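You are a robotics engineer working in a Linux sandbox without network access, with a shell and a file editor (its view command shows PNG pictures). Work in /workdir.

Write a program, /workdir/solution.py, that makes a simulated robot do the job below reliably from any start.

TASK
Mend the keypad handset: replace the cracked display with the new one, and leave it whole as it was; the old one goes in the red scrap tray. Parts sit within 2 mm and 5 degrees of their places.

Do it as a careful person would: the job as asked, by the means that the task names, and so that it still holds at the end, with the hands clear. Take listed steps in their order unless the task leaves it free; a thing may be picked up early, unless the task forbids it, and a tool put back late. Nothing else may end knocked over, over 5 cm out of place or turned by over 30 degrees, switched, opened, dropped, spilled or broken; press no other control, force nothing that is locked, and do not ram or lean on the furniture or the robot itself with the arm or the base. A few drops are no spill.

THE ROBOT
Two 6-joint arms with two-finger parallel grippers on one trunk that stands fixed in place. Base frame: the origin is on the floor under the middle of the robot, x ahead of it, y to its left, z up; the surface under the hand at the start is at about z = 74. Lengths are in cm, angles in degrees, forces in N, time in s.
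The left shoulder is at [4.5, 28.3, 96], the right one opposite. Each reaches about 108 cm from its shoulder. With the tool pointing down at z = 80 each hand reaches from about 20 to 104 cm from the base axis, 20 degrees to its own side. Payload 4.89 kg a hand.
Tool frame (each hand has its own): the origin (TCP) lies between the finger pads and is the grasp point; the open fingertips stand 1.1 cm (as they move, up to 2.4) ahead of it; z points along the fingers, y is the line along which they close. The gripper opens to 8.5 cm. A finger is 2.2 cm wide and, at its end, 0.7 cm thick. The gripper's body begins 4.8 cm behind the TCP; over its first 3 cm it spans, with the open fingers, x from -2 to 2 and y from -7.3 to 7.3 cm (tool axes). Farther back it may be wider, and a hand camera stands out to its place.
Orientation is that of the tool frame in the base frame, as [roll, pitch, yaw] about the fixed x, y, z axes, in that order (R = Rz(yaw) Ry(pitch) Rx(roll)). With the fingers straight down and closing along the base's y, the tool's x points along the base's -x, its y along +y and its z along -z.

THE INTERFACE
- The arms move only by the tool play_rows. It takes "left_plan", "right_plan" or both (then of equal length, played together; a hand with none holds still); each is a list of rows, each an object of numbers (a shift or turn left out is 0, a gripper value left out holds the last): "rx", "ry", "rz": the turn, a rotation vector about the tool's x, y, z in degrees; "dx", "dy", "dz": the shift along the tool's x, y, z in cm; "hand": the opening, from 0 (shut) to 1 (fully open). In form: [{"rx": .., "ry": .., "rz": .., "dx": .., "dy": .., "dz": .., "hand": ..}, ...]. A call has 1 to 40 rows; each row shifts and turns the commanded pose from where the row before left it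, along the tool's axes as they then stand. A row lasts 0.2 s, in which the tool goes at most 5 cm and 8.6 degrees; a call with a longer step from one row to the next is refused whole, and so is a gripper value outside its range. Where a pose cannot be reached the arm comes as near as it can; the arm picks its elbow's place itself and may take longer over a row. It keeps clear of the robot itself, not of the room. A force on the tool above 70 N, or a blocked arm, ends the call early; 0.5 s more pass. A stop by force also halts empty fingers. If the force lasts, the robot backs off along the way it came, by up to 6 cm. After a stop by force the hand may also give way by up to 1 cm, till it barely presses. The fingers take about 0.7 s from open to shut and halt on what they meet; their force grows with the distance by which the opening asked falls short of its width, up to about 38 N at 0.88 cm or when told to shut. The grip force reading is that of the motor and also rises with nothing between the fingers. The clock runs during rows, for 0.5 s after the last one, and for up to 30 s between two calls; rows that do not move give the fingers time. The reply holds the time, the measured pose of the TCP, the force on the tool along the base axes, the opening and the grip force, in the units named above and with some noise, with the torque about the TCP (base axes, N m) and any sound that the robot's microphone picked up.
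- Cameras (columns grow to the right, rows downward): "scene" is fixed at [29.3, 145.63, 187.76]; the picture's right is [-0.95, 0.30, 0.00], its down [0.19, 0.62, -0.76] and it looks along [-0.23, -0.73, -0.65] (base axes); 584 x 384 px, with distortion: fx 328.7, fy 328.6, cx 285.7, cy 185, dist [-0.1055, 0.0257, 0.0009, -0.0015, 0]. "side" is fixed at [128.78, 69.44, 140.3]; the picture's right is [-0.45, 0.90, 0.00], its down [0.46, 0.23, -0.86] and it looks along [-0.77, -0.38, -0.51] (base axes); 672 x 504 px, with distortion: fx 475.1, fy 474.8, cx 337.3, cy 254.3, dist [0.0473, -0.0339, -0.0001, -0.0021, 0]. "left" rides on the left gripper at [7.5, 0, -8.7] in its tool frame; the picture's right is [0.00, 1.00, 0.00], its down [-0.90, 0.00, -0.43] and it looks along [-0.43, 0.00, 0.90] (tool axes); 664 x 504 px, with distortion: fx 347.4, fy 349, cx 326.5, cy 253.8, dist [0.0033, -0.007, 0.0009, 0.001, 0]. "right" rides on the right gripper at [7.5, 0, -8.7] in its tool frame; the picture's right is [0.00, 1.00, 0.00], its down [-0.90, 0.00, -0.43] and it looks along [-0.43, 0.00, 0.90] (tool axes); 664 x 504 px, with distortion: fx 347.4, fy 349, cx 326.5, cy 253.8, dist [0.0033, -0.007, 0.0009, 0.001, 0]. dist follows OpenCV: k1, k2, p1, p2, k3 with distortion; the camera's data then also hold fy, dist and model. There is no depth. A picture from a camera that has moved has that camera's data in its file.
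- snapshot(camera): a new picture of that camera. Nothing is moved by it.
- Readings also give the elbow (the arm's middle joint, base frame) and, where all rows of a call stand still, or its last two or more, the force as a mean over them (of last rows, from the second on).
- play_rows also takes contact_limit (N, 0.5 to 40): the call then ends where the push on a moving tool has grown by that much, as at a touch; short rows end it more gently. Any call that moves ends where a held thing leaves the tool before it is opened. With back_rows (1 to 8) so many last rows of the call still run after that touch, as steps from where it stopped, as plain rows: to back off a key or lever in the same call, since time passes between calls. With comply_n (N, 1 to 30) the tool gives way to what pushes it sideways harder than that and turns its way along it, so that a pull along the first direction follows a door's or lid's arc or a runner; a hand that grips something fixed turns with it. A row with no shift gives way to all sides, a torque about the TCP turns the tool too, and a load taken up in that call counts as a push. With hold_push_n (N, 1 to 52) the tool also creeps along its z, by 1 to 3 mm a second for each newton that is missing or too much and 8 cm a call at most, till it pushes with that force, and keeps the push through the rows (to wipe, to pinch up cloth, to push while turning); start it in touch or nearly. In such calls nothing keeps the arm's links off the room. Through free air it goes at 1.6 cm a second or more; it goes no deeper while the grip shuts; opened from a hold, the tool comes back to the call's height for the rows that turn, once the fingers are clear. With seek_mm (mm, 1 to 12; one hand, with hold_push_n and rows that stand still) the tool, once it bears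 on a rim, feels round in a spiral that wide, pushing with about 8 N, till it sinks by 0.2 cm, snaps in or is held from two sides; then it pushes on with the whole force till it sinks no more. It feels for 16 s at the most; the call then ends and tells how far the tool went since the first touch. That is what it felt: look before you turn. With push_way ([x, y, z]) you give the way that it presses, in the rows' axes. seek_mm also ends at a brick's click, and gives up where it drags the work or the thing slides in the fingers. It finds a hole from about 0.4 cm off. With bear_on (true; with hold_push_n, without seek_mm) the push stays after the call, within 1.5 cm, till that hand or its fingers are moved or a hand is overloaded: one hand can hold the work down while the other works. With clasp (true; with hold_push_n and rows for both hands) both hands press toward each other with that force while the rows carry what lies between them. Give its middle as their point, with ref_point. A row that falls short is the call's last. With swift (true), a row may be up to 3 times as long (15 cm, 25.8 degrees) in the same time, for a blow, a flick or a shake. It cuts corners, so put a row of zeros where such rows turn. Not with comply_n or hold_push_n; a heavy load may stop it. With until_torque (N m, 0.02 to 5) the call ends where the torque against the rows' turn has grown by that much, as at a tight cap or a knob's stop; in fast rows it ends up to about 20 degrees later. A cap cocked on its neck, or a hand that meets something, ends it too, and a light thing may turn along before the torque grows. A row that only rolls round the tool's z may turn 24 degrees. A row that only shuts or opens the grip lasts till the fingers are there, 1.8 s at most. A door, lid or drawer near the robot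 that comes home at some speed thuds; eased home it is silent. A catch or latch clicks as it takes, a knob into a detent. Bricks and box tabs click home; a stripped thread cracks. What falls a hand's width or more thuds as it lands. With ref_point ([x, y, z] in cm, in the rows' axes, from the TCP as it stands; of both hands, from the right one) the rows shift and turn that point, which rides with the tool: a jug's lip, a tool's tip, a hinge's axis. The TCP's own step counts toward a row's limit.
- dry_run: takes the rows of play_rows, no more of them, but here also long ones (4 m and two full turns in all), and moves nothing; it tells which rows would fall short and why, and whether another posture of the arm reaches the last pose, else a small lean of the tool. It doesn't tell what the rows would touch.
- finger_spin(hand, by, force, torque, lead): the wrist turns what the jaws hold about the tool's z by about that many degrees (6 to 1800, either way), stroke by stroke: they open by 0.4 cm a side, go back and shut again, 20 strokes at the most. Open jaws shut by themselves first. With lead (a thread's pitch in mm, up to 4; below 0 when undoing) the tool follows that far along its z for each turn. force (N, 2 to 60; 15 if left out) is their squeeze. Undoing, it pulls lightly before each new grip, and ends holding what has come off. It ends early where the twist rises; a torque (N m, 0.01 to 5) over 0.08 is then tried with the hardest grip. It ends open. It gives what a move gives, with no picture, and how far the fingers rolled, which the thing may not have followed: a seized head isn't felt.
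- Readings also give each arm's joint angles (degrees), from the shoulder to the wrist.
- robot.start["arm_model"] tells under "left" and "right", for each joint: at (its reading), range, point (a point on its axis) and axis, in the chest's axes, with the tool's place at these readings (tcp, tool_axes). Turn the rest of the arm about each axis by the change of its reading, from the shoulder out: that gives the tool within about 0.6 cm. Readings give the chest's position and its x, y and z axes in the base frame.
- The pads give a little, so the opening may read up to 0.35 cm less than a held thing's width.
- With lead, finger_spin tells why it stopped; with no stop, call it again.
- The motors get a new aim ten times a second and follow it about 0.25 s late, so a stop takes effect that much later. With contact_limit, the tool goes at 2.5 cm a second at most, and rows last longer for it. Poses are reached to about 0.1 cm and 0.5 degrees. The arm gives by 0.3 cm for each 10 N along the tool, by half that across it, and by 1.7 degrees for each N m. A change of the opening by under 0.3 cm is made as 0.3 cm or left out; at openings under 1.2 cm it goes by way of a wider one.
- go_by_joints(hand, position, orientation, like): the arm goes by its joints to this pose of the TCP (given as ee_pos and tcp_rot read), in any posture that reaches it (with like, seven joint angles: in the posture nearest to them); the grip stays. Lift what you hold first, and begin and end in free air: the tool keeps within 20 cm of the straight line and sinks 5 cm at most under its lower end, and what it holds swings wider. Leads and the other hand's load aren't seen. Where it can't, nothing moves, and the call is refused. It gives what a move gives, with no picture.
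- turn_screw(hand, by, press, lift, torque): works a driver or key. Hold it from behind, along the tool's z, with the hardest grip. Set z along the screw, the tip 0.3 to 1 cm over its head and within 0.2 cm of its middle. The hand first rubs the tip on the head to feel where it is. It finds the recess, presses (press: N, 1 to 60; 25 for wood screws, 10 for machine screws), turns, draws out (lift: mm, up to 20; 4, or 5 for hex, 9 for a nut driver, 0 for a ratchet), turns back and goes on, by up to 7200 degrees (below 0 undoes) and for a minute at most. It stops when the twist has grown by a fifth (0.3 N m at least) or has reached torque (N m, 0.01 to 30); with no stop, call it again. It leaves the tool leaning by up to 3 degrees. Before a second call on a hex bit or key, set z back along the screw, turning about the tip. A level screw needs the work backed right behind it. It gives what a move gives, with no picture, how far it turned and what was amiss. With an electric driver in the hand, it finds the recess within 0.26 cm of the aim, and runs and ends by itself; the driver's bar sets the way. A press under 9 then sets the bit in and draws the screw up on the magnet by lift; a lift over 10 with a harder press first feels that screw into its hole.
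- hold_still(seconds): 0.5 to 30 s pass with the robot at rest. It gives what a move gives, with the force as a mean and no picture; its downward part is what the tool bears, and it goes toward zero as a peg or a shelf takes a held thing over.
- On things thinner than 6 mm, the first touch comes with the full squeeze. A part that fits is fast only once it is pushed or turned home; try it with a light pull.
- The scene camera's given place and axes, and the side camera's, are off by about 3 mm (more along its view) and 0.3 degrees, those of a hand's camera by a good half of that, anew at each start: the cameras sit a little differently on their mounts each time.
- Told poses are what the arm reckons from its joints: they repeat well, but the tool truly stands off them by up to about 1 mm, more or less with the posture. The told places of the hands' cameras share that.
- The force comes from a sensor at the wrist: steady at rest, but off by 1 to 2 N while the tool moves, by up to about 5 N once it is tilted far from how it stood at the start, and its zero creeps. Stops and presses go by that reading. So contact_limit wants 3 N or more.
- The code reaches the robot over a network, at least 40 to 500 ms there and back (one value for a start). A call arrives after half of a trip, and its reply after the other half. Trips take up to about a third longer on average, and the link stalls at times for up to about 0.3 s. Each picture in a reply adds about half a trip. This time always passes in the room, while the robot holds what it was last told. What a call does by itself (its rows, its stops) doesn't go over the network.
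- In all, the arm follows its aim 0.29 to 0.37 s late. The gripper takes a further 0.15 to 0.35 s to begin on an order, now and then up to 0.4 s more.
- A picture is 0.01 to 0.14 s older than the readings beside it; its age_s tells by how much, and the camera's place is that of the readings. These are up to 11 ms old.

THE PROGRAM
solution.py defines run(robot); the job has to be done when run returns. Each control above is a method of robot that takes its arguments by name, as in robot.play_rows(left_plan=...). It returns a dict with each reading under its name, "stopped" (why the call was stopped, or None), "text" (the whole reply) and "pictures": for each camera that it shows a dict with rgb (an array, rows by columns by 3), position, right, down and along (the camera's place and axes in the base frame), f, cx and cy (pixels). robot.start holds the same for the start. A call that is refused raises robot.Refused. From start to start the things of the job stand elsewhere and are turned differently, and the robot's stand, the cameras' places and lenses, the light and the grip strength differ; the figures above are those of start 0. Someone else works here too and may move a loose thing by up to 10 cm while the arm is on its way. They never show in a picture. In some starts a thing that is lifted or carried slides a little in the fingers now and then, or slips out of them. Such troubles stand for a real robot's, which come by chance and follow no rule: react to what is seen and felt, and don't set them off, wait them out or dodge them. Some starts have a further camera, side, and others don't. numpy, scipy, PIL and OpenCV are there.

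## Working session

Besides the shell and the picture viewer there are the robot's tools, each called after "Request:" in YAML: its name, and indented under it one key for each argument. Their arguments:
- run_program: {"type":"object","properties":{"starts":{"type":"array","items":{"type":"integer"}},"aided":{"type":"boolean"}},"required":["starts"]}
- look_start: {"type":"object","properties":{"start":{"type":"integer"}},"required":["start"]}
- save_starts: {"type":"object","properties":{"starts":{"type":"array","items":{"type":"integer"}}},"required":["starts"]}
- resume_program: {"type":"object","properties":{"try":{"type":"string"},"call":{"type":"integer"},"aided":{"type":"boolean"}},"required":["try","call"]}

Start 0 reads:
time: 0.0
left_ee_pos: [56.58, 22.84, 106.91]
left_tcp_rot: [180.0, -0.1, 180.0]
left_wrist_force: [0.0, 0.0, 0.0]
left_ft_torque: [0.0, 0.0, 0.0]
left_opening: 8.52
left_grasp_force: 0.1
left_joint angles: [6.4, 5.3, 0.0, 95.3, 100.4, 89.9, 6.4]
left_elbow: [9.79, 40.9, 138.3]
right_ee_pos: [59.85, -25.38, 107.11]
right_tcp_rot: [180.0, 0.0, -180.0]
right_wrist_force: [0.0, 0.0, 0.0]
right_ft_torque: [0.0, 0.0, 0.0]
right_opening: 8.52
right_grasp_force: 0.0
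right_joint angles: [3.4, 8.3, 0.0, 91.6, 99.9, 90.0, 3.4]
right_elbow: [12.1, -40.89, 138.07]
chest position: [-0.01, 0.01, 96.01]
chest axes: [[1.0, -0.0002, 0.0], [0.0002, 1.0, 0.0], [0.0, 0.0, 1.0]]
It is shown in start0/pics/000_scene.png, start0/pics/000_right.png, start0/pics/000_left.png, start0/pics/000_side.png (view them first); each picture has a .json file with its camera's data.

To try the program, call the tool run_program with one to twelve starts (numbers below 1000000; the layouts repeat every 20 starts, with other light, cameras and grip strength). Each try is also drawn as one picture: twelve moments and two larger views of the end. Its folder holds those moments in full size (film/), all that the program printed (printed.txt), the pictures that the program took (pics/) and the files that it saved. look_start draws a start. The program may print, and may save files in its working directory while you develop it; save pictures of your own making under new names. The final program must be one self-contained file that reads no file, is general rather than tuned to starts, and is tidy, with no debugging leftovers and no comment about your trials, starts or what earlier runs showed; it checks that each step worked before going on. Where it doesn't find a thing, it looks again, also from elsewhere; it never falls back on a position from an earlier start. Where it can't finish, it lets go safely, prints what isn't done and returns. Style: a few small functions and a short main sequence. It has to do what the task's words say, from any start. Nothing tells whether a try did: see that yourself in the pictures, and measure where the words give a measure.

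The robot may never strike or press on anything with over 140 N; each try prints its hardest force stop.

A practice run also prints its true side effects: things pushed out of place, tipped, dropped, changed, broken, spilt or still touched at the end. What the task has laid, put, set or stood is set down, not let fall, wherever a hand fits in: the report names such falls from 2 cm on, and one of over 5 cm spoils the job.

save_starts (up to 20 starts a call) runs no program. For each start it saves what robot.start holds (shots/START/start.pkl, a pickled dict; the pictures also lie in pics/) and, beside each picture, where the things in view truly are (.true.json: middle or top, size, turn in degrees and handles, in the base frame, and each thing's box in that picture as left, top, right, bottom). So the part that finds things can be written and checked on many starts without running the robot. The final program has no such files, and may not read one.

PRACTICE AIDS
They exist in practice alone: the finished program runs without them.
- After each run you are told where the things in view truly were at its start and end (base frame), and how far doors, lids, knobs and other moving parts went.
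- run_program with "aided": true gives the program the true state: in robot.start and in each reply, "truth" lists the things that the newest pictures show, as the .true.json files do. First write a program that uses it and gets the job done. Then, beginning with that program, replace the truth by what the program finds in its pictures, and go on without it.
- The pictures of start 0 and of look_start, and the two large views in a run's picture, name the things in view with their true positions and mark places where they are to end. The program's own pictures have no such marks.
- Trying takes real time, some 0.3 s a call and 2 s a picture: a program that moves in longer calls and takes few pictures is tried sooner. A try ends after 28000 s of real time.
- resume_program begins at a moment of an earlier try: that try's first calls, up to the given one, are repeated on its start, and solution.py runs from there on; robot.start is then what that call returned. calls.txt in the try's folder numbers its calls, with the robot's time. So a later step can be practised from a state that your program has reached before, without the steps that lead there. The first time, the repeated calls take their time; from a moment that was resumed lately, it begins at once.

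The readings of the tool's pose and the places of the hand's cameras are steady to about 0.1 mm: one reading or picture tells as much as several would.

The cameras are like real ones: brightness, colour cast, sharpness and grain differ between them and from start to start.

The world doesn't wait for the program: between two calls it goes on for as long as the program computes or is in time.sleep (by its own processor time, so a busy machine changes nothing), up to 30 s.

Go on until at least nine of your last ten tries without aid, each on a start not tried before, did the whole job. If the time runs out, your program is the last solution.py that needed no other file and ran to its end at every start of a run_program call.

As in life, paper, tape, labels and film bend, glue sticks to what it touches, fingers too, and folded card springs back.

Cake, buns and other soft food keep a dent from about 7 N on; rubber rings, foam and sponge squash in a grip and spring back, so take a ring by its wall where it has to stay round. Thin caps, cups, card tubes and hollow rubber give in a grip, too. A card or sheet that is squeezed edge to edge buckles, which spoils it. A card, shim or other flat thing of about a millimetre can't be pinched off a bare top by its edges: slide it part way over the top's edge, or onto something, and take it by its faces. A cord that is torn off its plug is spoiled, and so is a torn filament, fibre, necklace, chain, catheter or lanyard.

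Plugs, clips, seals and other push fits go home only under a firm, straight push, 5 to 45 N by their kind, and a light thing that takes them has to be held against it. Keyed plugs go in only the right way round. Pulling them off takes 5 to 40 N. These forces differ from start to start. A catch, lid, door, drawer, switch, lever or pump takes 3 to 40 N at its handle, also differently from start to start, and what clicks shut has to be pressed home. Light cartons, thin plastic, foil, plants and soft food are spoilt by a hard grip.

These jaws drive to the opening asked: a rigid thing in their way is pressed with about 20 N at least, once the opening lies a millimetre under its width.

```bash
cd /workdir; ls -laR . | head -50; cat start0/pics/*.json; nproc; free -g; python3 -c "import cv2, scipy, numpy; print(cv2.__version__, scipy.__version__, numpy.__version__)"; pip list 2>/dev/null
```

```text
.:
total 16
drwxr-xr-x  4 agent agent 4096 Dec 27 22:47 .
drwxr-xr-x 22 root  root  4096 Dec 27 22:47 ..
drwxr-xr-x  2 agent agent 4096 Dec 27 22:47 pics
drwxr-xr-x  3 agent agent 4096 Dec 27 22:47 start0

./pics:
total 8
drwxr-xr-x 2 agent agent 4096 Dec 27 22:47 .
drwxr-xr-x 4 agent agent 4096 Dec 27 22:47 ..

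./start0:
total 12
drwxr-xr-x 3 agent agent 4096 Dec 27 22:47 .
drwxr-xr-x 4 agent agent 4096 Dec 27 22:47 ..
drwxr-xr-x 2 agent agent 4096 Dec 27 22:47 pics

./start0/pics:
total 1888
drwxr-xr-x 2 agent agent   4096 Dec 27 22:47 .
drwxr-xr-x 3 agent agent   4096 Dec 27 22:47 ..
-rw-r--r-- 1 agent agent    269 Jan  1  1970 000_left.json
-rw-r--r-- 1 agent agent 499510 Jan  1  1970 000_left.png
-rw-r--r-- 1 agent agent    270 Jan  1  1970 000_right.json
-rw-r--r-- 1 agent agent 472330 Jan  1  1970 000_right.png
-rw-r--r-- 1 agent agent    274 Jan  1  1970 000_scene.json
-rw-r--r-- 1 agent agent 360854 Jan  1  1970 000_scene.png
-rw-r--r-- 1 agent agent    275 Jan  1  1970 000_side.json
-rw-r--r-- 1 agent agent 565899 Jan  1  1970 000_side.png
{"position": [49.07, 22.85, 115.65], "right": [-0.001, 1.0, -0.0003], "down": [0.9029, 0.0011, 0.4297], "along": [0.4297, 0.0001, -0.9029], "f": 347.4, "cx": 326.5, "cy": 253.8, "fy": 349.0, "dist": [0.0033, -0.007, 0.0009, 0.001, 0], "model": "radial", "age_s": 0.042}{"position": [52.32, -25.27, 115.88], "right": [-0.0005, 1.0, 0.0007], "down": [0.9018, 0.0001, 0.4323], "along": [0.4323, 0.0008, -0.9018], "f": 347.4, "cx": 326.5, "cy": 253.8, "fy": 349.0, "dist": [0.0033, -0.007, 0.0009, 0.001, 0], "model": "radial", "age_s": 0.038}{"position": [29.3, 145.63, 187.76], "right": [-0.9541, 0.2996, 0.0], "down": [0.1937, 0.6167, -0.763], "along": [-0.2286, -0.7279, -0.6464], "f": 328.7, "cx": 285.7, "cy": 185.0, "fy": 328.6, "dist": [-0.1055, 0.0257, 0.0009, -0.0015, 0], "model": "radial", "age_s": 0.029}{"position": [128.78, 69.44, 140.3], "right": [-0.4451, 0.8955, 0.0], "down": [0.461, 0.2292, -0.8573], "along": [-0.7677, -0.3816, -0.5148], "f": 475.1, "cx": 337.3, "cy": 254.3, "fy": 474.8, "dist": [0.0473, -0.0339, -0.0001, -0.0021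, 0], "model": "radial", "age_s": 0.055}2
               total        used        free      shared  buff/cache   available
Mem:               3           0           3           0           0           3
Swap:              0           0           0
4.12.0 1.16.1 2.3.5
```

View /workdir/start0/pics/000_scene.png

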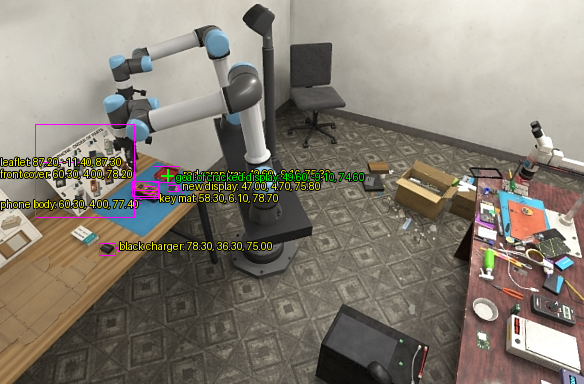

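View /workdir/start0/pics/000_right.png

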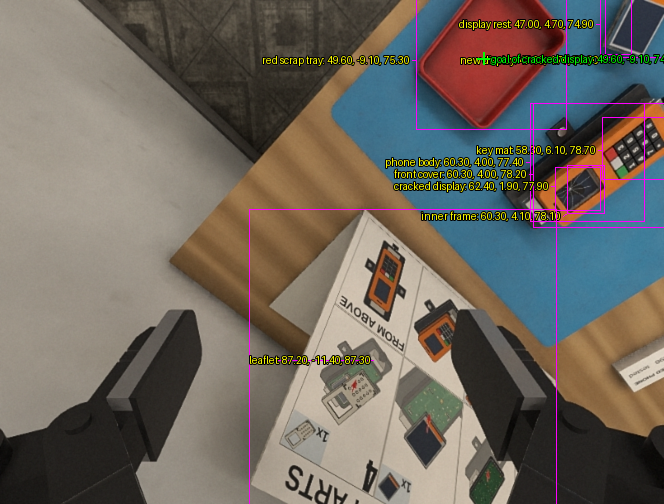

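View /workdir/start0/pics/000_left.png

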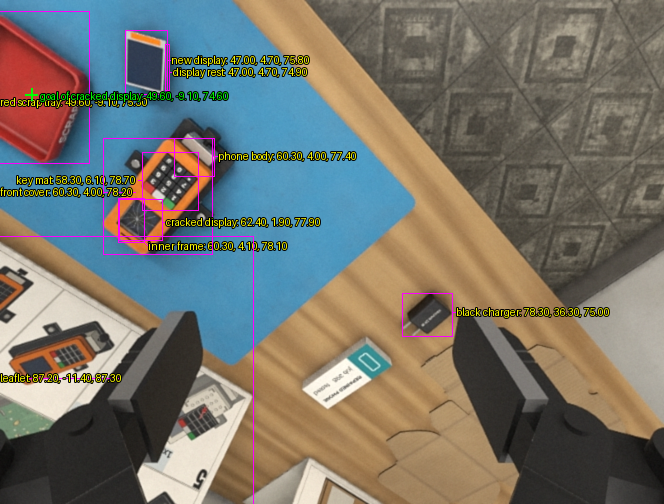

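View /workdir/start0/pics/000_side.png

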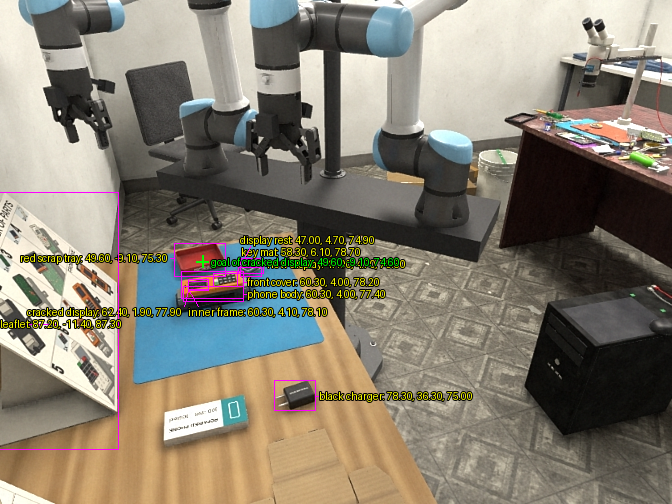

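Request:
save_starts:
  starts: [0,1,2,3,4,5,6,7,8,9]

```text
shots/0: start.pkl, pics/000_scene.true.json, pics/000_right.true.json, pics/000_left.true.json, pics/000_side.true.json
shots/1: start.pkl, pics/000_scene.true.json, pics/000_right.true.json, pics/000_left.true.json, pics/000_side.true.json
shots/2: start.pkl, pics/000_scene.true.json, pics/000_right.true.json, pics/000_left.true.json, pics/000_side.true.json
shots/3: start.pkl, pics/000_scene.true.json, pics/000_right.true.json, pics/000_left.true.json, pics/000_side.true.json
shots/4: start.pkl, pics/000_scene.true.json, pics/000_right.true.json, pics/000_left.true.json, pics/000_side.true.json
shots/5: start.pkl, pics/000_scene.true.json, pics/000_right.true.json, pics/000_left.true.json, pics/000_side.true.json
shots/6: start.pkl, pics/000_scene.true.json, pics/000_right.true.json, pics/000_left.true.json, pics/000_side.true.json
shots/7: start.pkl, pics/000_scene.true.json, pics/000_right.true.json, pics/000_left.true.json, pics/000_side.true.json
shots/8: start.pkl, pics/000_scene.true.json, pics/000_right.true.json, pics/000_left.true.json, pics/000_side.true.json
shots/9: start.pkl, pics/000_scene.true.json, pics/000_right.true.json, pics/000_left.true.json, pics/000_side.true.json
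```

```bash
cd /workdir; ls shots/0 shots/0/pics; cat shots/0/pics/000_left.true.json; echo; cat shots/0/pics/000_side.true.json; python3 -c "
import pickle
s=pickle.load(open('shots/0/start.pkl','rb'))
for k,v in s.items():
    if k=='pictures':
        for c,p in v.items(): print(c,{kk:(vv.shape if kk=='rgb' else vv) for kk,vv in p.items()})
    else: print(k,repr(v))
"
```

```text
shots/0:
pics
start.pkl

shots/0/pics:
000_left.json
000_left.png
000_left.true.json
000_right.json
000_right.png
000_right.true.json
000_scene.json
000_scene.png
000_scene.true.json
000_side.json
000_side.png
000_side.true.json
{"time_s": 0.0, "things": [{"name": "new display", "centre": [47.0, 4.7, 75.8], "size": [3.8, 4.8, 0.5], "yaw": -105.0, "tilt": 0, "foot_top_z": [75.6, 76.1], "box": [125, 30, 167, 94]}, {"name": "inner frame", "centre": [60.3, 4.1, 78.1], "size": [4.9, 12.1, 0.9], "yaw": -135.0, "tilt": 0, "foot_top_z": [77.6, 78.5], "box": [118, 198, 144, 242]}, {"name": "key mat", "centre": [58.3, 6.1, 78.7], "size": [4.2, 5.4, 0.7], "yaw": -135.0, "tilt": 0, "foot_top_z": [78.3, 79.0], "box": [142, 152, 198, 210]}, {"name": "phone body", "centre": [60.3, 4.0, 77.4], "size": [5.4, 13.2, 1.5], "yaw": -135.0, "tilt": 0, "foot_top_z": [76.6, 78.1], "box": [174, 138, 214, 176]}, {"name": "front cover", "centre": [60.3, 4.0, 78.2], "size": [5.6, 13.2, 1.2], "yaw": -135.0, "tilt": 0, "foot_top_z": [77.6, 78.8], "box": [103, 138, 212, 254]}, {"name": "cracked display", "centre": [62.4, 1.9, 77.9], "size": [3.8, 4.8, 0.5], "yaw": -135.0, "tilt": 0, "foot_top_z": [77.6, 78.1], "box": [119, 199, 162, 240]}, {"name": "keypad scrap", "top": [49.6, -9.1, 74.6], "size": [10.4, 9.4], "yaw": 142.0}, {"name": "red scrap tray", "centre": [49.6, -9.1, 75.3], "size": [11.0, 10.0, 2.2], "yaw": 142.0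, "tilt": 0, "foot_top_z": [74.2, 76.4], "box": [-13, 11, 89, 163]}, {"name": "display rest", "centre": [47.0, 4.7, 74.9], "size": [3.0, 4.4, 1.4], "yaw": -105.0, "tilt": 0, "foot_top_z": [74.2, 75.6], "box": [165, 44, 169, 90]}, {"name": "leaflet", "centre": [87.2, -11.4, 87.3], "size": [42.0, 19.3, 26.5], "yaw": -132.0, "tilt": 0, "foot_top_z": [74.0, 100.5], "box": [-14, 236, 253, 515]}, {"name": "black charger", "centre": [78.3, 36.3, 75.0], "size": [6.6, 3.8, 2.1], "yaw": -40.0, "tilt": 0, "foot_top_z": [74.0, 76.1], "box": [402, 293, 452, 336]}]}
{"time_s": 0.0, "things": [{"name": "new display", "centre": [47.0, 4.7, 75.8], "size": [3.8, 4.8, 0.5], "yaw": -105.0, "tilt": 0, "foot_top_z": [75.6, 76.1], "box": [238, 258, 263, 273]}, {"name": "inner frame", "centre": [60.3, 4.1, 78.1], "size": [4.9, 12.1, 0.9], "yaw": -135.0, "tilt": 0, "foot_top_z": [77.6, 78.5], "box": [188, 279, 208, 289]}, {"name": "key mat", "centre": [58.3, 6.1, 78.7], "size": [4.2, 5.4, 0.7], "yaw": -135.0, "tilt": 0, "foot_top_z": [78.3, 79.0], "box": [213, 273, 237, 286]}, {"name": "phone body", "centre": [60.3, 4.0, 77.4], "size": [5.4, 13.2, 1.5], "yaw": -135.0, "tilt": 0, "foot_top_z": [76.6, 78.1], "box": [183, 286, 243, 301]}, {"name": "front cover", "centre": [60.3, 4.0, 78.2], "size": [5.6, 13.2, 1.2], "yaw": -135.0, "tilt": 0, "foot_top_z": [77.6, 78.8], "box": [181, 271, 243, 298]}, {"name": "cracked display", "centre": [62.4, 1.9, 77.9], "size": [3.8, 4.8, 0.5], "yaw": -135.0, "tilt": 0, "foot_top_z": [77.6, 78.1], "box": [188, 281, 208, 290]}, {"name": "keypad scrap", "top": [49.6, -9.1, 74.6], "size": [10.4, 9.4], "yaw": 142.0}, {"name": "red scrap tray", "centre": [49.6, -9.1, 75.3], "size": [11.0, 10.0, 2.2], "yaw": 142.0, "tilt": 0, "foot_top_z": [74.2, 76.4], "box": [174, 243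, 225, 276]}, {"name": "display rest", "centre": [47.0, 4.7, 74.9], "size": [3.0, 4.4, 1.4], "yaw": -105.0, "tilt": 0, "foot_top_z": [74.2, 75.6], "box": [240, 267, 261, 276]}, {"name": "leaflet", "centre": [87.2, -11.4, 87.3], "size": [42.0, 19.3, 26.5], "yaw": -132.0, "tilt": 0, "foot_top_z": [74.0, 100.5], "box": [-6, 192, 118, 449]}, {"name": "black charger", "centre": [78.3, 36.3, 75.0], "size": [6.6, 3.8, 2.1], "yaw": -40.0, "tilt": 0, "foot_top_z": [74.0, 76.1], "box": [274, 380, 315, 410]}]}stopped None
text 'time: 0.0\nleft_ee_pos: [56.58, 22.84, 106.91]\nleft_tcp_rot: [180.0, -0.1, 180.0]\nleft_wrist_force: [0.0, 0.0, 0.0]\nleft_ft_torque: [0.0, 0.0, 0.0]\nleft_opening: 8.52\nleft_grasp_force: 0.1\nleft_joint angles: [6.4, 5.3, 0.0, 95.3, 100.4, 89.9, 6.4]\nleft_elbow: [9.79, 40.9, 138.3]\nright_ee_pos: [59.85, -25.38, 107.11]\nright_tcp_rot: [180.0, 0.0, -180.0]\nright_wrist_force: [0.0, 0.0, 0.0]\nright_ft_torque: [0.0, 0.0, 0.0]\nright_opening: 8.52\nright_grasp_force: 0.0\nright_joint angles: [3.4, 8.3, 0.0, 91.6, 99.9, 90.0, 3.4]\nright_elbow: [12.1, -40.89, 138.07]\nchest position: [-0.01, 0.01, 96.01]\nchest axes: [[1.0, -0.0002, 0.0], [0.0002, 1.0, 0.0], [0.0, 0.0, 1.0]]'
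time 0.0
left_ee_pos [56.58, 22.84, 106.91]
left_tcp_rot [180.0, -0.1, 180.0]
left_wrist_force [0.0, 0.0, 0.0]
left_ft_torque [0.0, 0.0, 0.0]
left_opening 8.52
left_grasp_force 0.1
left_joint angles [6.4, 5.3, 0.0, 95.3, 100.4, 89.9, 6.4]
left_elbow [9.79, 40.9, 138.3]
right_ee_pos [59.85, -25.38, 107.11]
right_tcp_rot [180.0, 0.0, -180.0]
right_wrist_force [0.0, 0.0, 0.0]
right_ft_torque [0.0, 0.0, 0.0]
right_opening 8.52
right_grasp_force 0.0
right_joint angles [3.4, 8.3, 0.0, 91.6, 99.9, 90.0, 3.4]
right_elbow [12.1, -40.89, 138.07]
chest position [-0.01, 0.01, 96.01]
chest axes [[1.0, -0.0002, 0.0], [0.0002, 1.0, 0.0], [0.0, 0.0, 1.0]]
scene {'position': array([ 29.3 , 145.63, 187.76]), 'right': array([-0.9541,  0.2996,  0.    ]), 'down': array([ 0.1937,  0.6167, -0.763 ]), 'along': array([-0.2286, -0.7279, -0.6464]), 'f': 328.7, 'cx': 285.7, 'cy': 185.0, 'fy': 328.6, 'dist': array([-0.1055,  0.0257,  0.0009, -0.0015,  0.    ]), 'model': 'radial', 'age_s': 0.029, 'rgb': (384, 584, 3)}
right {'position': array([ 52.32, -25.27, 115.88]), 'right': array([-5.e-04,  1.e+00,  7.e-04]), 'down': array([9.018e-01, 1.000e-04, 4.323e-01]), 'along': array([ 4.323e-01,  8.000e-04, -9.018e-01]), 'f': 347.4, 'cx': 326.5, 'cy': 253.8, 'fy': 349.0, 'dist': array([ 0.0033, -0.007 ,  0.0009,  0.001 ,  0.    ]), 'model': 'radial', 'age_s': 0.038, 'rgb': (504, 664, 3)}
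left {'position': array([ 49.07,  22.85, 115.65]), 'right': array([-1.e-03,  1.e+00, -3.e-04]), 'down': array([0.9029, 0.0011, 0.4297]), 'along': array([ 4.297e-01,  1.000e-04, -9.029e-01]), 'f': 347.4, 'cx': 326.5, 'cy': 253.8, 'fy': 349.0, 'dist': array([ 0.0033, -0.007 ,  0.0009,  0.001 ,  0.    ]), 'model': 'radial', 'age_s': 0.042, 'rgb': (504, 664, 3)}
side {'position': array([128.78,  69.44, 140.3 ]), 'right': array([-0.4451,  0.8955,  0.    ]), 'down': array([ 0.461 ,  0.2292, -0.8573]), 'along': array([-0.7677, -0.3816, -0.5148]), 'f': 475.1, 'cx': 337.3, 'cy': 254.3, 'fy': 474.8, 'dist': array([ 0.0473, -0.0339, -0.0001, -0.0021,  0.    ]), 'model': 'radial', 'age_s': 0.055, 'rgb': (504, 672, 3)}
arm_model {'left': {'at': [6.38, 5.27, 0.0, 95.31, 100.44, 89.95, 6.43], 'range': [[-170.0, 170.0], [-95.0, 112.0], [0.0, 0.0], [2.0, 164.0], [-66.0, 273.0], [-170.0, 170.0], [-175.0, 175.0]], 'point': [[6.0, 42.0, 0.0], [4.47, 28.29, 0.0], [4.47, 28.29, 0.0], [9.8, 40.87, 42.32], [48.1, 36.59, 35.12], [46.69, 23.97, 35.12], [56.6, 22.85, 25.1]], 'axis': [[0.0, 0.0, -1.0], [0.1111, 0.9938, 0.0], [0.0, 0.0, 0.0], [0.1111, 0.9938, 0.0], [-0.1111, -0.9938, 0.0], [0.9938, -0.1111, -0.0024], [0.0025, 0.0006, 1.0]], 'slides': [False, False, False, False, False, False, False], 'tcp': [56.56, 22.84, 10.9], 'tool_axes': [[-1.0, -0.0009, 0.0025], [-0.0009, 1.0, -0.0006], [-0.0025, -0.0006, -1.0]]}, 'right': {'at': [3.41, 8.28, 0.0, 91.63, 99.92, 89.98, 3.39], 'range': [[-170.0, 170.0], [-95.0, 112.0], [0.0, 0.0], [2.0, 164.0], [-66.0, 273.0], [-170.0, 170.0], [-175.0, 175.0]], 'point': [[6.0, -42.0, 0.0], [5.18, -28.22, 0.0], [5.18, -28.22, 0.0], [12.07, -40.94, 42.06], [50.61, -38.64, 35.32], [49.86, -25.96, 35.32], [59.84, -25.36, 25.32]], 'axis': [[0.0, 0.0, 1.0], [-0.0596, 0.9982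, 0.0], [0.0, 0.0, 0.0], [-0.0596, 0.9982, 0.0], [0.0596, -0.9982, 0.0], [-0.9982, -0.0596, -0.0003], [0.0003, 0.0004, -1.0]], 'slides': [False, False, False, False, False, False, False], 'tcp': [59.85, -25.35, 11.12], 'tool_axes': [[-1.0, -0.0003, -0.0003], [-0.0003, 1.0, 0.0004], [0.0003, 0.0004, -1.0]]}}
```

```bash
cd /workdir; mkdir -p tools out; python3 - <<'E'
import pickle,json,glob
for s in range(10):
    T={}
    for f in glob.glob(f'shots/{s}/pics/*.true.json'):
        for t in json.load(open(f))['things']: T[t['name']]=t
    st=pickle.load(open(f'shots/{s}/start.pkl','rb'))
    print('==',s,list(st['pictures']),st['left_ee_pos'],st['right_ee_pos'],st['chest position'])
    for n,t in T.items(): print('  ',n,{k:v for k,v in t.items() if k not in('name','box')})
E
python3 - <<'E'
import pickle,cv2,numpy as np
rows=[]
for s in range(10):
    st=pickle.load(open(f'/workdir/shots/{s}/start.pkl','rb'))
    ims=[cv2.resize(st['pictures'][c]['rgb'],(498,378)) for c in ['right','left']]
    rows.append(np.hstack(ims))
cv2.imwrite('/workdir/out/m0.png',np.vstack([np.hstack(rows[i:i+2]) for i in (0,2,4)])[...,::-1])
cv2.imwrite('/workdir/out/m1.png',np.vstack([np.hstack(rows[i:i+2]) for i in (6,8)])[...,::-1])
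E
```

```text
== 0 ['scene', 'right', 'left', 'side'] [56.58, 22.84, 106.91] [59.85, -25.38, 107.11] [-0.01, 0.01, 96.01]
   new display {'centre': [47.0, 4.7, 75.8], 'size': [3.8, 4.8, 0.5], 'yaw': -105.0, 'tilt': 0, 'foot_top_z': [75.6, 76.1]}
   inner frame {'centre': [60.3, 4.1, 78.1], 'size': [4.9, 12.1, 0.9], 'yaw': -135.0, 'tilt': 0, 'foot_top_z': [77.6, 78.5]}
   key mat {'centre': [58.3, 6.1, 78.7], 'size': [4.2, 5.4, 0.7], 'yaw': -135.0, 'tilt': 0, 'foot_top_z': [78.3, 79.0]}
   phone body {'centre': [60.3, 4.0, 77.4], 'size': [5.4, 13.2, 1.5], 'yaw': -135.0, 'tilt': 0, 'foot_top_z': [76.6, 78.1]}
   front cover {'centre': [60.3, 4.0, 78.2], 'size': [5.6, 13.2, 1.2], 'yaw': -135.0, 'tilt': 0, 'foot_top_z': [77.6, 78.8]}
   cracked display {'centre': [62.4, 1.9, 77.9], 'size': [3.8, 4.8, 0.5], 'yaw': -135.0, 'tilt': 0, 'foot_top_z': [77.6, 78.1]}
   keypad scrap {'top': [49.6, -9.1, 74.6], 'size': [10.4, 9.4], 'yaw': 142.0}
   red scrap tray {'centre': [49.6, -9.1, 75.3], 'size': [11.0, 10.0, 2.2], 'yaw': 142.0, 'tilt': 0, 'foot_top_z': [74.2, 76.4]}
   display rest {'centre': [47.0, 4.7, 74.9], 'size': [3.0, 4.4, 1.4], 'yaw': -105.0, 'tilt': 0, 'foot_top_z': [74.2, 75.6]}
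   leaflet {'centre': [87.2, -11.4, 87.3], 'size': [42.0, 19.3, 26.5], 'yaw': -132.0, 'tilt': 0, 'foot_top_z': [74.0, 100.5]}
   black charger {'centre': [78.3, 36.3, 75.0], 'size': [6.6, 3.8, 2.1], 'yaw': -40.0, 'tilt': 0, 'foot_top_z': [74.0, 76.1]}
== 1 ['scene', 'right', 'left', 'side'] [52.0, 20.92, 109.67] [66.39, -33.16, 101.38] [0.01, 0.01, 96.02]
   new display {'centre': [44.3, 4.2, 75.8], 'size': [3.8, 4.8, 0.5], 'yaw': -160.0, 'tilt': 0, 'foot_top_z': [75.6, 76.1]}
   inner frame {'centre': [56.7, 0.5, 78.1], 'size': [4.9, 12.1, 0.9], 'yaw': -135.0, 'tilt': 0, 'foot_top_z': [77.6, 78.5]}
   key mat {'centre': [54.7, 2.5, 78.7], 'size': [4.2, 5.4, 0.7], 'yaw': -135.0, 'tilt': 0, 'foot_top_z': [78.3, 79.0]}
   phone body {'centre': [56.8, 0.5, 77.4], 'size': [5.4, 13.2, 1.5], 'yaw': -135.0, 'tilt': 0, 'foot_top_z': [76.6, 78.1]}
   front cover {'centre': [56.8, 0.5, 78.2], 'size': [5.6, 13.2, 1.2], 'yaw': -135.0, 'tilt': 0, 'foot_top_z': [77.6, 78.8]}
   cracked display {'centre': [58.9, -1.6, 77.9], 'size': [3.8, 4.8, 0.5], 'yaw': -135.0, 'tilt': 0, 'foot_top_z': [77.6, 78.1]}
   keypad scrap {'top': [43.3, -13.9, 74.6], 'size': [10.4, 9.4], 'yaw': 46.0}
   leaflet {'centre': [83.9, -13.8, 87.3], 'size': [42.0, 19.3, 26.5], 'yaw': -141.0, 'tilt': 0, 'foot_top_z': [74.0, 100.5]}
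   display rest {'centre': [44.3, 4.2, 74.9], 'size': [3.0, 4.4, 1.4], 'yaw': -160.0, 'tilt': 0, 'foot_top_z': [74.2, 75.6]}
   red scrap tray {'centre': [43.3, -13.9, 75.3], 'size': [11.0, 10.0, 2.2], 'yaw': 46.0, 'tilt': 0, 'foot_top_z': [74.2, 76.4]}
   black charger {'centre': [74.8, 32.8, 75.0], 'size': [6.6, 3.8, 2.1], 'yaw': -40.0, 'tilt': 0, 'foot_top_z': [74.0, 76.1]}
== 2 ['scene', 'right', 'left', 'side'] [63.83, 39.5, 102.88] [68.46, -19.24, 99.39] [-0.0, -0.0, 96.0]
   new display {'centre': [42.8, 3.6, 75.8], 'size': [3.8, 4.8, 0.5], 'yaw': -106.0, 'tilt': 0, 'foot_top_z': [75.6, 76.1]}
   inner frame {'centre': [63.8, 7.6, 78.1], 'size': [4.9, 12.1, 0.9], 'yaw': -135.0, 'tilt': 0, 'foot_top_z': [77.6, 78.5]}
   key mat {'centre': [61.8, 9.6, 78.7], 'size': [4.2, 5.4, 0.7], 'yaw': -135.0, 'tilt': 0, 'foot_top_z': [78.3, 79.0]}
   phone body {'centre': [63.9, 7.6, 77.4], 'size': [5.4, 13.2, 1.5], 'yaw': -135.0, 'tilt': 0, 'foot_top_z': [76.6, 78.1]}
   front cover {'centre': [63.9, 7.6, 78.2], 'size': [5.6, 13.2, 1.2], 'yaw': -135.0, 'tilt': 0, 'foot_top_z': [77.6, 78.8]}
   cracked display {'centre': [66.0, 5.4, 77.9], 'size': [3.8, 4.8, 0.5], 'yaw': -135.0, 'tilt': 0, 'foot_top_z': [77.6, 78.1]}
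   keypad scrap {'top': [60.3, -5.9, 74.6], 'size': [10.4, 9.4], 'yaw': -59.0}
   leaflet {'centre': [88.0, -12.7, 87.3], 'size': [42.0, 19.3, 26.5], 'yaw': -140.0, 'tilt': 0, 'foot_top_z': [74.0, 100.5]}
   red scrap tray {'centre': [60.3, -5.9, 75.3], 'size': [11.0, 10.0, 2.2], 'yaw': -59.0, 'tilt': 0, 'foot_top_z': [74.2, 76.4]}
   black charger {'centre': [81.9, 39.9, 75.0], 'size': [6.6, 3.8, 2.1], 'yaw': -40.0, 'tilt': 0, 'foot_top_z': [74.0, 76.1]}
   brown mailer right inner wall {'centre': [90.5, 46.3, 74.1], 'handles': [[88.8, 44.6, 74.1]], 'moves': 'turns', 'axis': [-0.71, 0.71, 0.0], 'pivot': [92.8, 48.6, 74.1], 'now': 0.0, 'shut_open': [90.0, 0.0]}
   boxed phone {'centre': [92.5, 29.1, 74.8], 'size': [13.2, 5.8, 1.7], 'yaw': -47.0, 'tilt': 0, 'foot_top_z': [74.0, 75.7]}
   brown mailer right wall top {'centre': [93.0, 48.8, 74.1], 'moves': 'turns', 'axis': [-0.71, 0.71, 0.0], 'pivot': [93.3, 49.1, 74.1], 'now': 0.0, 'shut_open': [90.0, 0.0]}
   display rest {'centre': [42.8, 3.6, 74.9], 'size': [3.0, 4.4, 1.4], 'yaw': -106.0, 'tilt': 0, 'foot_top_z': [74.2, 75.6]}
   brown mailer right front ear {'centre': [90.4, 58.2, 74.1], 'handles': [[89.4, 56.7, 74.1]], 'moves': 'turns', 'axis': [-0.71, 0.71, 0.0], 'pivot': [92.0, 60.1, 74.1], 'now': -0.0, 'shut_open': [90.0, 0.0]}
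   brown mailer right outer wall {'centre': [95.6, 51.4, 74.1], 'moves': 'turns', 'axis': [-0.71, 0.71, 0.0], 'pivot': [97.9, 53.7, 74.1], 'now': -0.0, 'shut_open': [90.0, 0.0]}
== 3 ['scene', 'right', 'left', 'side'] [65.66, 23.79, 100.92] [72.69, -31.5, 100.01] [-0.01, -0.02, 95.99]
   new display {'centre': [50.4, 5.9, 75.8], 'size': [3.8, 4.8, 0.5], 'yaw': -169.0, 'tilt': 0, 'foot_top_z': [75.6, 76.1]}
   inner frame {'centre': [63.8, 0.5, 78.1], 'size': [4.9, 12.1, 0.9], 'yaw': -135.0, 'tilt': 0, 'foot_top_z': [77.6, 78.5]}
   key mat {'centre': [61.8, 2.5, 78.7], 'size': [4.2, 5.4, 0.7], 'yaw': -135.0, 'tilt': 0, 'foot_top_z': [78.3, 79.0]}
   phone body {'centre': [63.9, 0.5, 77.4], 'size': [5.4, 13.2, 1.5], 'yaw': -135.0, 'tilt': 0, 'foot_top_z': [76.6, 78.1]}
   front cover {'centre': [63.9, 0.5, 78.2], 'size': [5.6, 13.2, 1.2], 'yaw': -135.0, 'tilt': 0, 'foot_top_z': [77.6, 78.8]}
   cracked display {'centre': [66.0, -1.6, 77.9], 'size': [3.8, 4.8, 0.5], 'yaw': -135.0, 'tilt': 0, 'foot_top_z': [77.6, 78.1]}
   keypad scrap {'top': [52.0, -13.5, 74.6], 'size': [10.4, 9.4], 'yaw': -50.0}
   leaflet {'centre': [88.4, -18.3, 87.3], 'size': [42.0, 19.3, 26.5], 'yaw': -134.0, 'tilt': 0, 'foot_top_z': [74.0, 100.5]}
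   black charger {'centre': [81.9, 32.8, 75.0], 'size': [6.6, 3.8, 2.1], 'yaw': -40.0, 'tilt': 0, 'foot_top_z': [74.0, 76.1]}
   display rest {'centre': [50.4, 5.9, 74.9], 'size': [3.0, 4.4, 1.4], 'yaw': -169.0, 'tilt': 0, 'foot_top_z': [74.2, 75.6]}
   red scrap tray {'centre': [52.0, -13.5, 75.3], 'size': [11.0, 10.0, 2.2], 'yaw': -50.0, 'tilt': 0, 'foot_top_z': [74.2, 76.4]}
   boxed phone {'centre': [92.5, 22.0, 74.8], 'size': [13.2, 5.8, 1.7], 'yaw': -47.0, 'tilt': 0, 'foot_top_z': [74.0, 75.7]}
   brown mailer right inner wall {'centre': [90.5, 39.3, 74.1], 'handles': [[88.8, 37.5, 74.1]], 'moves': 'turns', 'axis': [-0.71, 0.71, 0.0], 'pivot': [92.8, 41.5, 74.1], 'now': 0.0, 'shut_open': [90.0, 0.0]}
   brown mailer right wall top {'centre': [93.0, 41.7, 74.1], 'moves': 'turns', 'axis': [-0.71, 0.71, 0.0], 'pivot': [93.3, 42.0, 74.1], 'now': 0.0, 'shut_open': [90.0, 0.0]}
== 4 ['scene', 'right', 'left', 'side'] [70.92, 25.26, 99.53] [51.74, -21.58, 102.81] [0.01, -0.01, 96.0]
   new display {'centre': [38.5, -1.9, 75.8], 'size': [3.8, 4.8, 0.5], 'yaw': -151.0, 'tilt': 0, 'foot_top_z': [75.6, 76.1]}
   inner frame {'centre': [60.3, 4.1, 78.1], 'size': [4.9, 12.1, 0.9], 'yaw': -135.0, 'tilt': 0, 'foot_top_z': [77.6, 78.5]}
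   key mat {'centre': [58.3, 6.1, 78.7], 'size': [4.2, 5.4, 0.7], 'yaw': -135.0, 'tilt': 0, 'foot_top_z': [78.3, 79.0]}
   phone body {'centre': [60.3, 4.0, 77.4], 'size': [5.4, 13.2, 1.5], 'yaw': -135.0, 'tilt': 0, 'foot_top_z': [76.6, 78.1]}
   front cover {'centre': [60.3, 4.0, 78.2], 'size': [5.6, 13.2, 1.2], 'yaw': -135.0, 'tilt': 0, 'foot_top_z': [77.6, 78.8]}
   cracked display {'centre': [62.4, 1.9, 77.9], 'size': [3.8, 4.8, 0.5], 'yaw': -135.0, 'tilt': 0, 'foot_top_z': [77.6, 78.1]}
   keypad scrap {'top': [54.8, -5.8, 74.6], 'size': [10.4, 9.4], 'yaw': 179.0}
   black charger {'centre': [78.3, 36.3, 75.0], 'size': [6.6, 3.8, 2.1], 'yaw': -40.0, 'tilt': 0, 'foot_top_z': [74.0, 76.1]}
   boxed phone {'centre': [89.0, 25.6, 74.8], 'size': [13.2, 5.8, 1.7], 'yaw': -47.0, 'tilt': 0, 'foot_top_z': [74.0, 75.7]}
   red scrap tray {'centre': [54.8, -5.8, 75.3], 'size': [11.0, 10.0, 2.2], 'yaw': 179.0, 'tilt': 0, 'foot_top_z': [74.2, 76.4]}
   brown mailer right inner wall {'centre': [87.0, 42.8, 74.1], 'handles': [[85.3, 41.1, 74.1]], 'moves': 'turns', 'axis': [-0.71, 0.71, 0.0], 'pivot': [89.3, 45.1, 74.1], 'now': 0.0, 'shut_open': [90.0, 0.0]}
   display rest {'centre': [38.5, -1.9, 74.9], 'size': [3.0, 4.4, 1.4], 'yaw': -151.0, 'tilt': 0, 'foot_top_z': [74.2, 75.6]}
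   brown mailer right wall top {'centre': [89.5, 45.3, 74.1], 'moves': 'turns', 'axis': [-0.71, 0.71, 0.0], 'pivot': [89.8, 45.5, 74.1], 'now': 0.0, 'shut_open': [90.0, 0.0]}
   brown mailer right outer wall {'centre': [92.0, 47.8, 74.1], 'moves': 'turns', 'axis': [-0.71, 0.71, 0.0], 'pivot': [94.4, 50.1, 74.1], 'now': -0.0, 'shut_open': [90.0, 0.0]}
   leaflet {'centre': [86.2, -14.3, 87.3], 'size': [42.0, 19.3, 26.5], 'yaw': -131.0, 'tilt': 0, 'foot_top_z': [74.0, 100.5]}
   brown mailer right back ear {'centre': [98.9, 42.7, 74.1], 'handles': [[97.4, 41.7, 74.1]], 'moves': 'turns', 'axis': [-0.71, 0.71, 0.0], 'pivot': [100.8, 44.2, 74.1], 'now': 0.0, 'shut_open': [90.0, 0.0]}
== 5 ['scene', 'right', 'left', 'side'] [55.02, 36.27, 109.14] [58.4, -13.77, 100.43] [0.0, 0.01, 95.98]
   new display {'centre': [45.3, 4.6, 75.8], 'size': [3.8, 4.8, 0.5], 'yaw': -113.0, 'tilt': 0, 'foot_top_z': [75.6, 76.1]}
   inner frame {'centre': [63.8, 7.6, 78.1], 'size': [4.9, 12.1, 0.9], 'yaw': -135.0, 'tilt': 0, 'foot_top_z': [77.6, 78.5]}
   key mat {'centre': [61.8, 9.6, 78.7], 'size': [4.2, 5.4, 0.7], 'yaw': -135.0, 'tilt': 0, 'foot_top_z': [78.3, 79.0]}
   phone body {'centre': [63.9, 7.6, 77.4], 'size': [5.4, 13.2, 1.5], 'yaw': -135.0, 'tilt': 0, 'foot_top_z': [76.6, 78.1]}
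   front cover {'centre': [63.9, 7.6, 78.2], 'size': [5.6, 13.2, 1.2], 'yaw': -135.0, 'tilt': 0, 'foot_top_z': [77.6, 78.8]}
   cracked display {'centre': [66.0, 5.4, 77.9], 'size': [3.8, 4.8, 0.5], 'yaw': -135.0, 'tilt': 0, 'foot_top_z': [77.6, 78.1]}
   keypad scrap {'top': [52.0, -5.6, 74.6], 'size': [10.4, 9.4], 'yaw': 56.0}
   red scrap tray {'centre': [52.0, -5.6, 75.3], 'size': [11.0, 10.0, 2.2], 'yaw': 56.0, 'tilt': 0, 'foot_top_z': [74.2, 76.4]}
   leaflet {'centre': [82.2, -13.0, 87.3], 'size': [42.0, 19.3, 26.5], 'yaw': -138.0, 'tilt': 0, 'foot_top_z': [74.0, 100.5]}
   display rest {'centre': [45.3, 4.6, 74.9], 'size': [3.0, 4.4, 1.4], 'yaw': -113.0, 'tilt': 0, 'foot_top_z': [74.2, 75.6]}
   black charger {'centre': [81.9, 39.9, 75.0], 'size': [6.6, 3.8, 2.1], 'yaw': -40.0, 'tilt': 0, 'foot_top_z': [74.0, 76.1]}
== 6 ['scene', 'right', 'left', 'side'] [51.49, 22.11, 107.84] [60.78, -35.97, 101.13] [0.0, 0.01, 95.99]
   new display {'centre': [47.2, 4.3, 75.8], 'size': [3.8, 4.8, 0.5], 'yaw': -141.0, 'tilt': 0, 'foot_top_z': [75.6, 76.1]}
   inner frame {'centre': [60.3, -3.0, 78.1], 'size': [4.9, 12.1, 0.9], 'yaw': -135.0, 'tilt': 0, 'foot_top_z': [77.6, 78.5]}
   key mat {'centre': [58.3, -1.0, 78.7], 'size': [4.2, 5.4, 0.7], 'yaw': -135.0, 'tilt': 0, 'foot_top_z': [78.3, 79.0]}
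   phone body {'centre': [60.3, -3.0, 77.4], 'size': [5.4, 13.2, 1.5], 'yaw': -135.0, 'tilt': 0, 'foot_top_z': [76.6, 78.1]}
   front cover {'centre': [60.3, -3.0, 78.2], 'size': [5.6, 13.2, 1.2], 'yaw': -135.0, 'tilt': 0, 'foot_top_z': [77.6, 78.8]}
   cracked display {'centre': [62.4, -5.2, 77.9], 'size': [3.8, 4.8, 0.5], 'yaw': -135.0, 'tilt': 0, 'foot_top_z': [77.6, 78.1]}
   keypad scrap {'top': [51.8, -18.6, 74.6], 'size': [10.4, 9.4], 'yaw': -135.0}
   leaflet {'centre': [82.3, -24.0, 87.3], 'size': [42.0, 19.3, 26.5], 'yaw': -136.0, 'tilt': 0, 'foot_top_z': [74.0, 100.5]}
   red scrap tray {'centre': [51.8, -18.6, 75.3], 'size': [11.0, 10.0, 2.2], 'yaw': -135.0, 'tilt': 0, 'foot_top_z': [74.2, 76.4]}
   display rest {'centre': [47.2, 4.3, 74.9], 'size': [3.0, 4.4, 1.4], 'yaw': -141.0, 'tilt': 0, 'foot_top_z': [74.2, 75.6]}
   black charger {'centre': [78.3, 29.3, 75.0], 'size': [6.6, 3.8, 2.1], 'yaw': -40.0, 'tilt': 0, 'foot_top_z': [74.0, 76.1]}
== 7 ['scene', 'right', 'left', 'side'] [60.05, 33.11, 103.38] [60.4, -15.45, 101.56] [0.01, -0.0, 96.01]
   new display {'centre': [33.6, -8.2, 75.8], 'size': [3.8, 4.8, 0.5], 'yaw': -67.0, 'tilt': 0, 'foot_top_z': [75.6, 76.1]}
   inner frame {'centre': [44.7, 10.5, 78.1], 'size': [4.9, 12.1, 0.9], 'yaw': -90.0, 'tilt': 0, 'foot_top_z': [77.6, 78.5]}
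   key mat {'centre': [41.9, 10.5, 78.7], 'size': [4.2, 5.4, 0.7], 'yaw': -90.0, 'tilt': 0, 'foot_top_z': [78.3, 79.0]}
   phone body {'centre': [44.8, 10.5, 77.4], 'size': [5.4, 13.2, 1.5], 'yaw': -90.0, 'tilt': 0, 'foot_top_z': [76.6, 78.1]}
   front cover {'centre': [44.8, 10.5, 78.2], 'size': [5.6, 13.2, 1.2], 'yaw': -90.0, 'tilt': 0, 'foot_top_z': [77.6, 78.8]}
   cracked display {'centre': [47.8, 10.5, 77.9], 'size': [3.8, 4.8, 0.5], 'yaw': -90.0, 'tilt': 0, 'foot_top_z': [77.6, 78.1]}
   keypad scrap {'top': [52.1, 0.6, 74.6], 'size': [10.4, 9.4], 'yaw': -18.0}
   red scrap tray {'centre': [52.1, 0.6, 75.3], 'size': [11.0, 10.0, 2.2], 'yaw': -18.0, 'tilt': 0, 'foot_top_z': [74.2, 76.4]}
   boxed phone {'centre': [49.8, 46.0, 74.8], 'size': [13.2, 5.8, 1.7], 'yaw': -2.0, 'tilt': 0, 'foot_top_z': [74.0, 75.7]}
   leaflet {'centre': [75.1, 7.8, 87.3], 'size': [42.0, 19.3, 26.5], 'yaw': -96.0, 'tilt': 0, 'foot_top_z': [74.0, 100.5]}
   display rest {'centre': [33.6, -8.2, 74.9], 'size': [3.0, 4.4, 1.4], 'yaw': -67.0, 'tilt': 0, 'foot_top_z': [74.2, 75.6]}
   black charger {'centre': [34.7, 46.1, 75.0], 'size': [6.6, 3.8, 2.1], 'yaw': 5.0, 'tilt': 0, 'foot_top_z': [74.0, 76.1]}
   brown mailer right lid wing {'centre': [53.4, 65.9, 74.1], 'handles': [[54.4, 63.5, 74.1]], 'moves': 'turns', 'axis': [-1.0, 0.0, 0.0], 'pivot': [53.2, 68.3, 74.1], 'now': 0.0, 'shut_open': [90.0, 0.0]}
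   brown mailer right inner wall {'centre': [36.3, 56.8, 74.1], 'handles': [[36.3, 54.4, 74.1]], 'moves': 'turns', 'axis': [-1.0, 0.0, 0.0], 'pivot': [36.3, 60.0, 74.1], 'now': 0.0, 'shut_open': [90.0, 0.0]}
== 8 ['scene', 'right', 'left', 'side'] [48.87, 35.67, 99.65] [57.52, -14.79, 109.57] [0.0, 0.01, 95.99]
   new display {'centre': [52.0, 2.3, 75.8], 'size': [3.8, 4.8, 0.5], 'yaw': -127.0, 'tilt': 0, 'foot_top_z': [75.6, 76.1]}
   inner frame {'centre': [67.4, 11.1, 78.1], 'size': [4.9, 12.1, 0.9], 'yaw': -135.0, 'tilt': 0, 'foot_top_z': [77.6, 78.5]}
   key mat {'centre': [65.3, 13.1, 78.7], 'size': [4.2, 5.4, 0.7], 'yaw': -135.0, 'tilt': 0, 'foot_top_z': [78.3, 79.0]}
   phone body {'centre': [67.4, 11.1, 77.4], 'size': [5.4, 13.2, 1.5], 'yaw': -135.0, 'tilt': 0, 'foot_top_z': [76.6, 78.1]}
   front cover {'centre': [67.4, 11.1, 78.2], 'size': [5.6, 13.2, 1.2], 'yaw': -135.0, 'tilt': 0, 'foot_top_z': [77.6, 78.8]}
   cracked display {'centre': [69.5, 9.0, 77.9], 'size': [3.8, 4.8, 0.5], 'yaw': -135.0, 'tilt': 0, 'foot_top_z': [77.6, 78.1]}
   keypad scrap {'top': [65.5, -1.1, 74.6], 'size': [10.4, 9.4], 'yaw': 38.0}
   red scrap tray {'centre': [65.5, -1.1, 75.3], 'size': [11.0, 10.0, 2.2], 'yaw': 38.0, 'tilt': 0, 'foot_top_z': [74.2, 76.4]}
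   display rest {'centre': [52.0, 2.3, 74.9], 'size': [3.0, 4.4, 1.4], 'yaw': -127.0, 'tilt': 0, 'foot_top_z': [74.2, 75.6]}
   leaflet {'centre': [87.9, -9.8, 87.3], 'size': [42.0, 19.3, 26.5], 'yaw': -129.0, 'tilt': 0, 'foot_top_z': [74.0, 100.5]}
   black charger {'centre': [85.4, 43.4, 75.0], 'size': [6.6, 3.8, 2.1], 'yaw': -40.0, 'tilt': 0, 'foot_top_z': [74.0, 76.1]}
== 9 ['scene', 'right', 'left', 'side'] [67.15, 28.18, 102.11] [53.98, -15.16, 100.6] [-0.0, 0.01, 96.0]
   new display {'centre': [43.8, 0.5, 75.8], 'size': [3.8, 4.8, 0.5], 'yaw': -149.0, 'tilt': 0, 'foot_top_z': [75.6, 76.1]}
   inner frame {'centre': [60.3, 4.1, 78.1], 'size': [4.9, 12.1, 0.9], 'yaw': -135.0, 'tilt': 0, 'foot_top_z': [77.6, 78.5]}
   key mat {'centre': [58.3, 6.1, 78.7], 'size': [4.2, 5.4, 0.7], 'yaw': -135.0, 'tilt': 0, 'foot_top_z': [78.3, 79.0]}
   phone body {'centre': [60.3, 4.0, 77.4], 'size': [5.4, 13.2, 1.5], 'yaw': -135.0, 'tilt': 0, 'foot_top_z': [76.6, 78.1]}
   front cover {'centre': [60.3, 4.0, 78.2], 'size': [5.6, 13.2, 1.2], 'yaw': -135.0, 'tilt': 0, 'foot_top_z': [77.6, 78.8]}
   cracked display {'centre': [62.4, 1.9, 77.9], 'size': [3.8, 4.8, 0.5], 'yaw': -135.0, 'tilt': 0, 'foot_top_z': [77.6, 78.1]}
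   keypad scrap {'top': [52.8, -8.1, 74.6], 'size': [10.4, 9.4], 'yaw': -21.0}
   red scrap tray {'centre': [52.8, -8.1, 75.3], 'size': [11.0, 10.0, 2.2], 'yaw': -21.0, 'tilt': 0, 'foot_top_z': [74.2, 76.4]}
   black charger {'centre': [78.3, 36.3, 75.0], 'size': [6.6, 3.8, 2.1], 'yaw': -40.0, 'tilt': 0, 'foot_top_z': [74.0, 76.1]}
   display rest {'centre': [43.8, 0.5, 74.9], 'size': [3.0, 4.4, 1.4], 'yaw': -149.0, 'tilt': 0, 'foot_top_z': [74.2, 75.6]}
   leaflet {'centre': [81.6, -18.9, 87.3], 'size': [42.0, 19.3, 26.5], 'yaw': -137.0, 'tilt': 0, 'foot_top_z': [74.0, 100.5]}
   boxed phone {'centre': [89.0, 25.6, 74.8], 'size': [13.2, 5.8, 1.7], 'yaw': -47.0, 'tilt': 0, 'foot_top_z': [74.0, 75.7]}
   brown mailer right inner wall {'centre': [87.0, 42.8, 74.1], 'handles': [[85.3, 41.1, 74.1]], 'moves': 'turns', 'axis': [-0.71, 0.71, 0.0], 'pivot': [89.3, 45.1, 74.1], 'now': 0.0, 'shut_open': [90.0, 0.0]}
   brown mailer right wall top {'centre': [89.5, 45.3, 74.1], 'moves': 'turns', 'axis': [-0.71, 0.71, 0.0], 'pivot': [89.8, 45.5, 74.1], 'now': 0.0, 'shut_open': [90.0, 0.0]}
   brown mailer right outer wall {'centre': [92.0, 47.8, 74.1], 'moves': 'turns', 'axis': [-0.71, 0.71, 0.0], 'pivot': [94.4, 50.1, 74.1], 'now': -0.0, 'shut_open': [90.0, 0.0]}
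   brown mailer right front ear {'centre': [86.9, 54.7, 74.1], 'handles': [[85.9, 53.1, 74.1]], 'moves': 'turns', 'axis': [-0.71, 0.71, 0.0], 'pivot': [88.4, 56.5, 74.1], 'now': -0.0, 'shut_open': [90.0, 0.0]}
```

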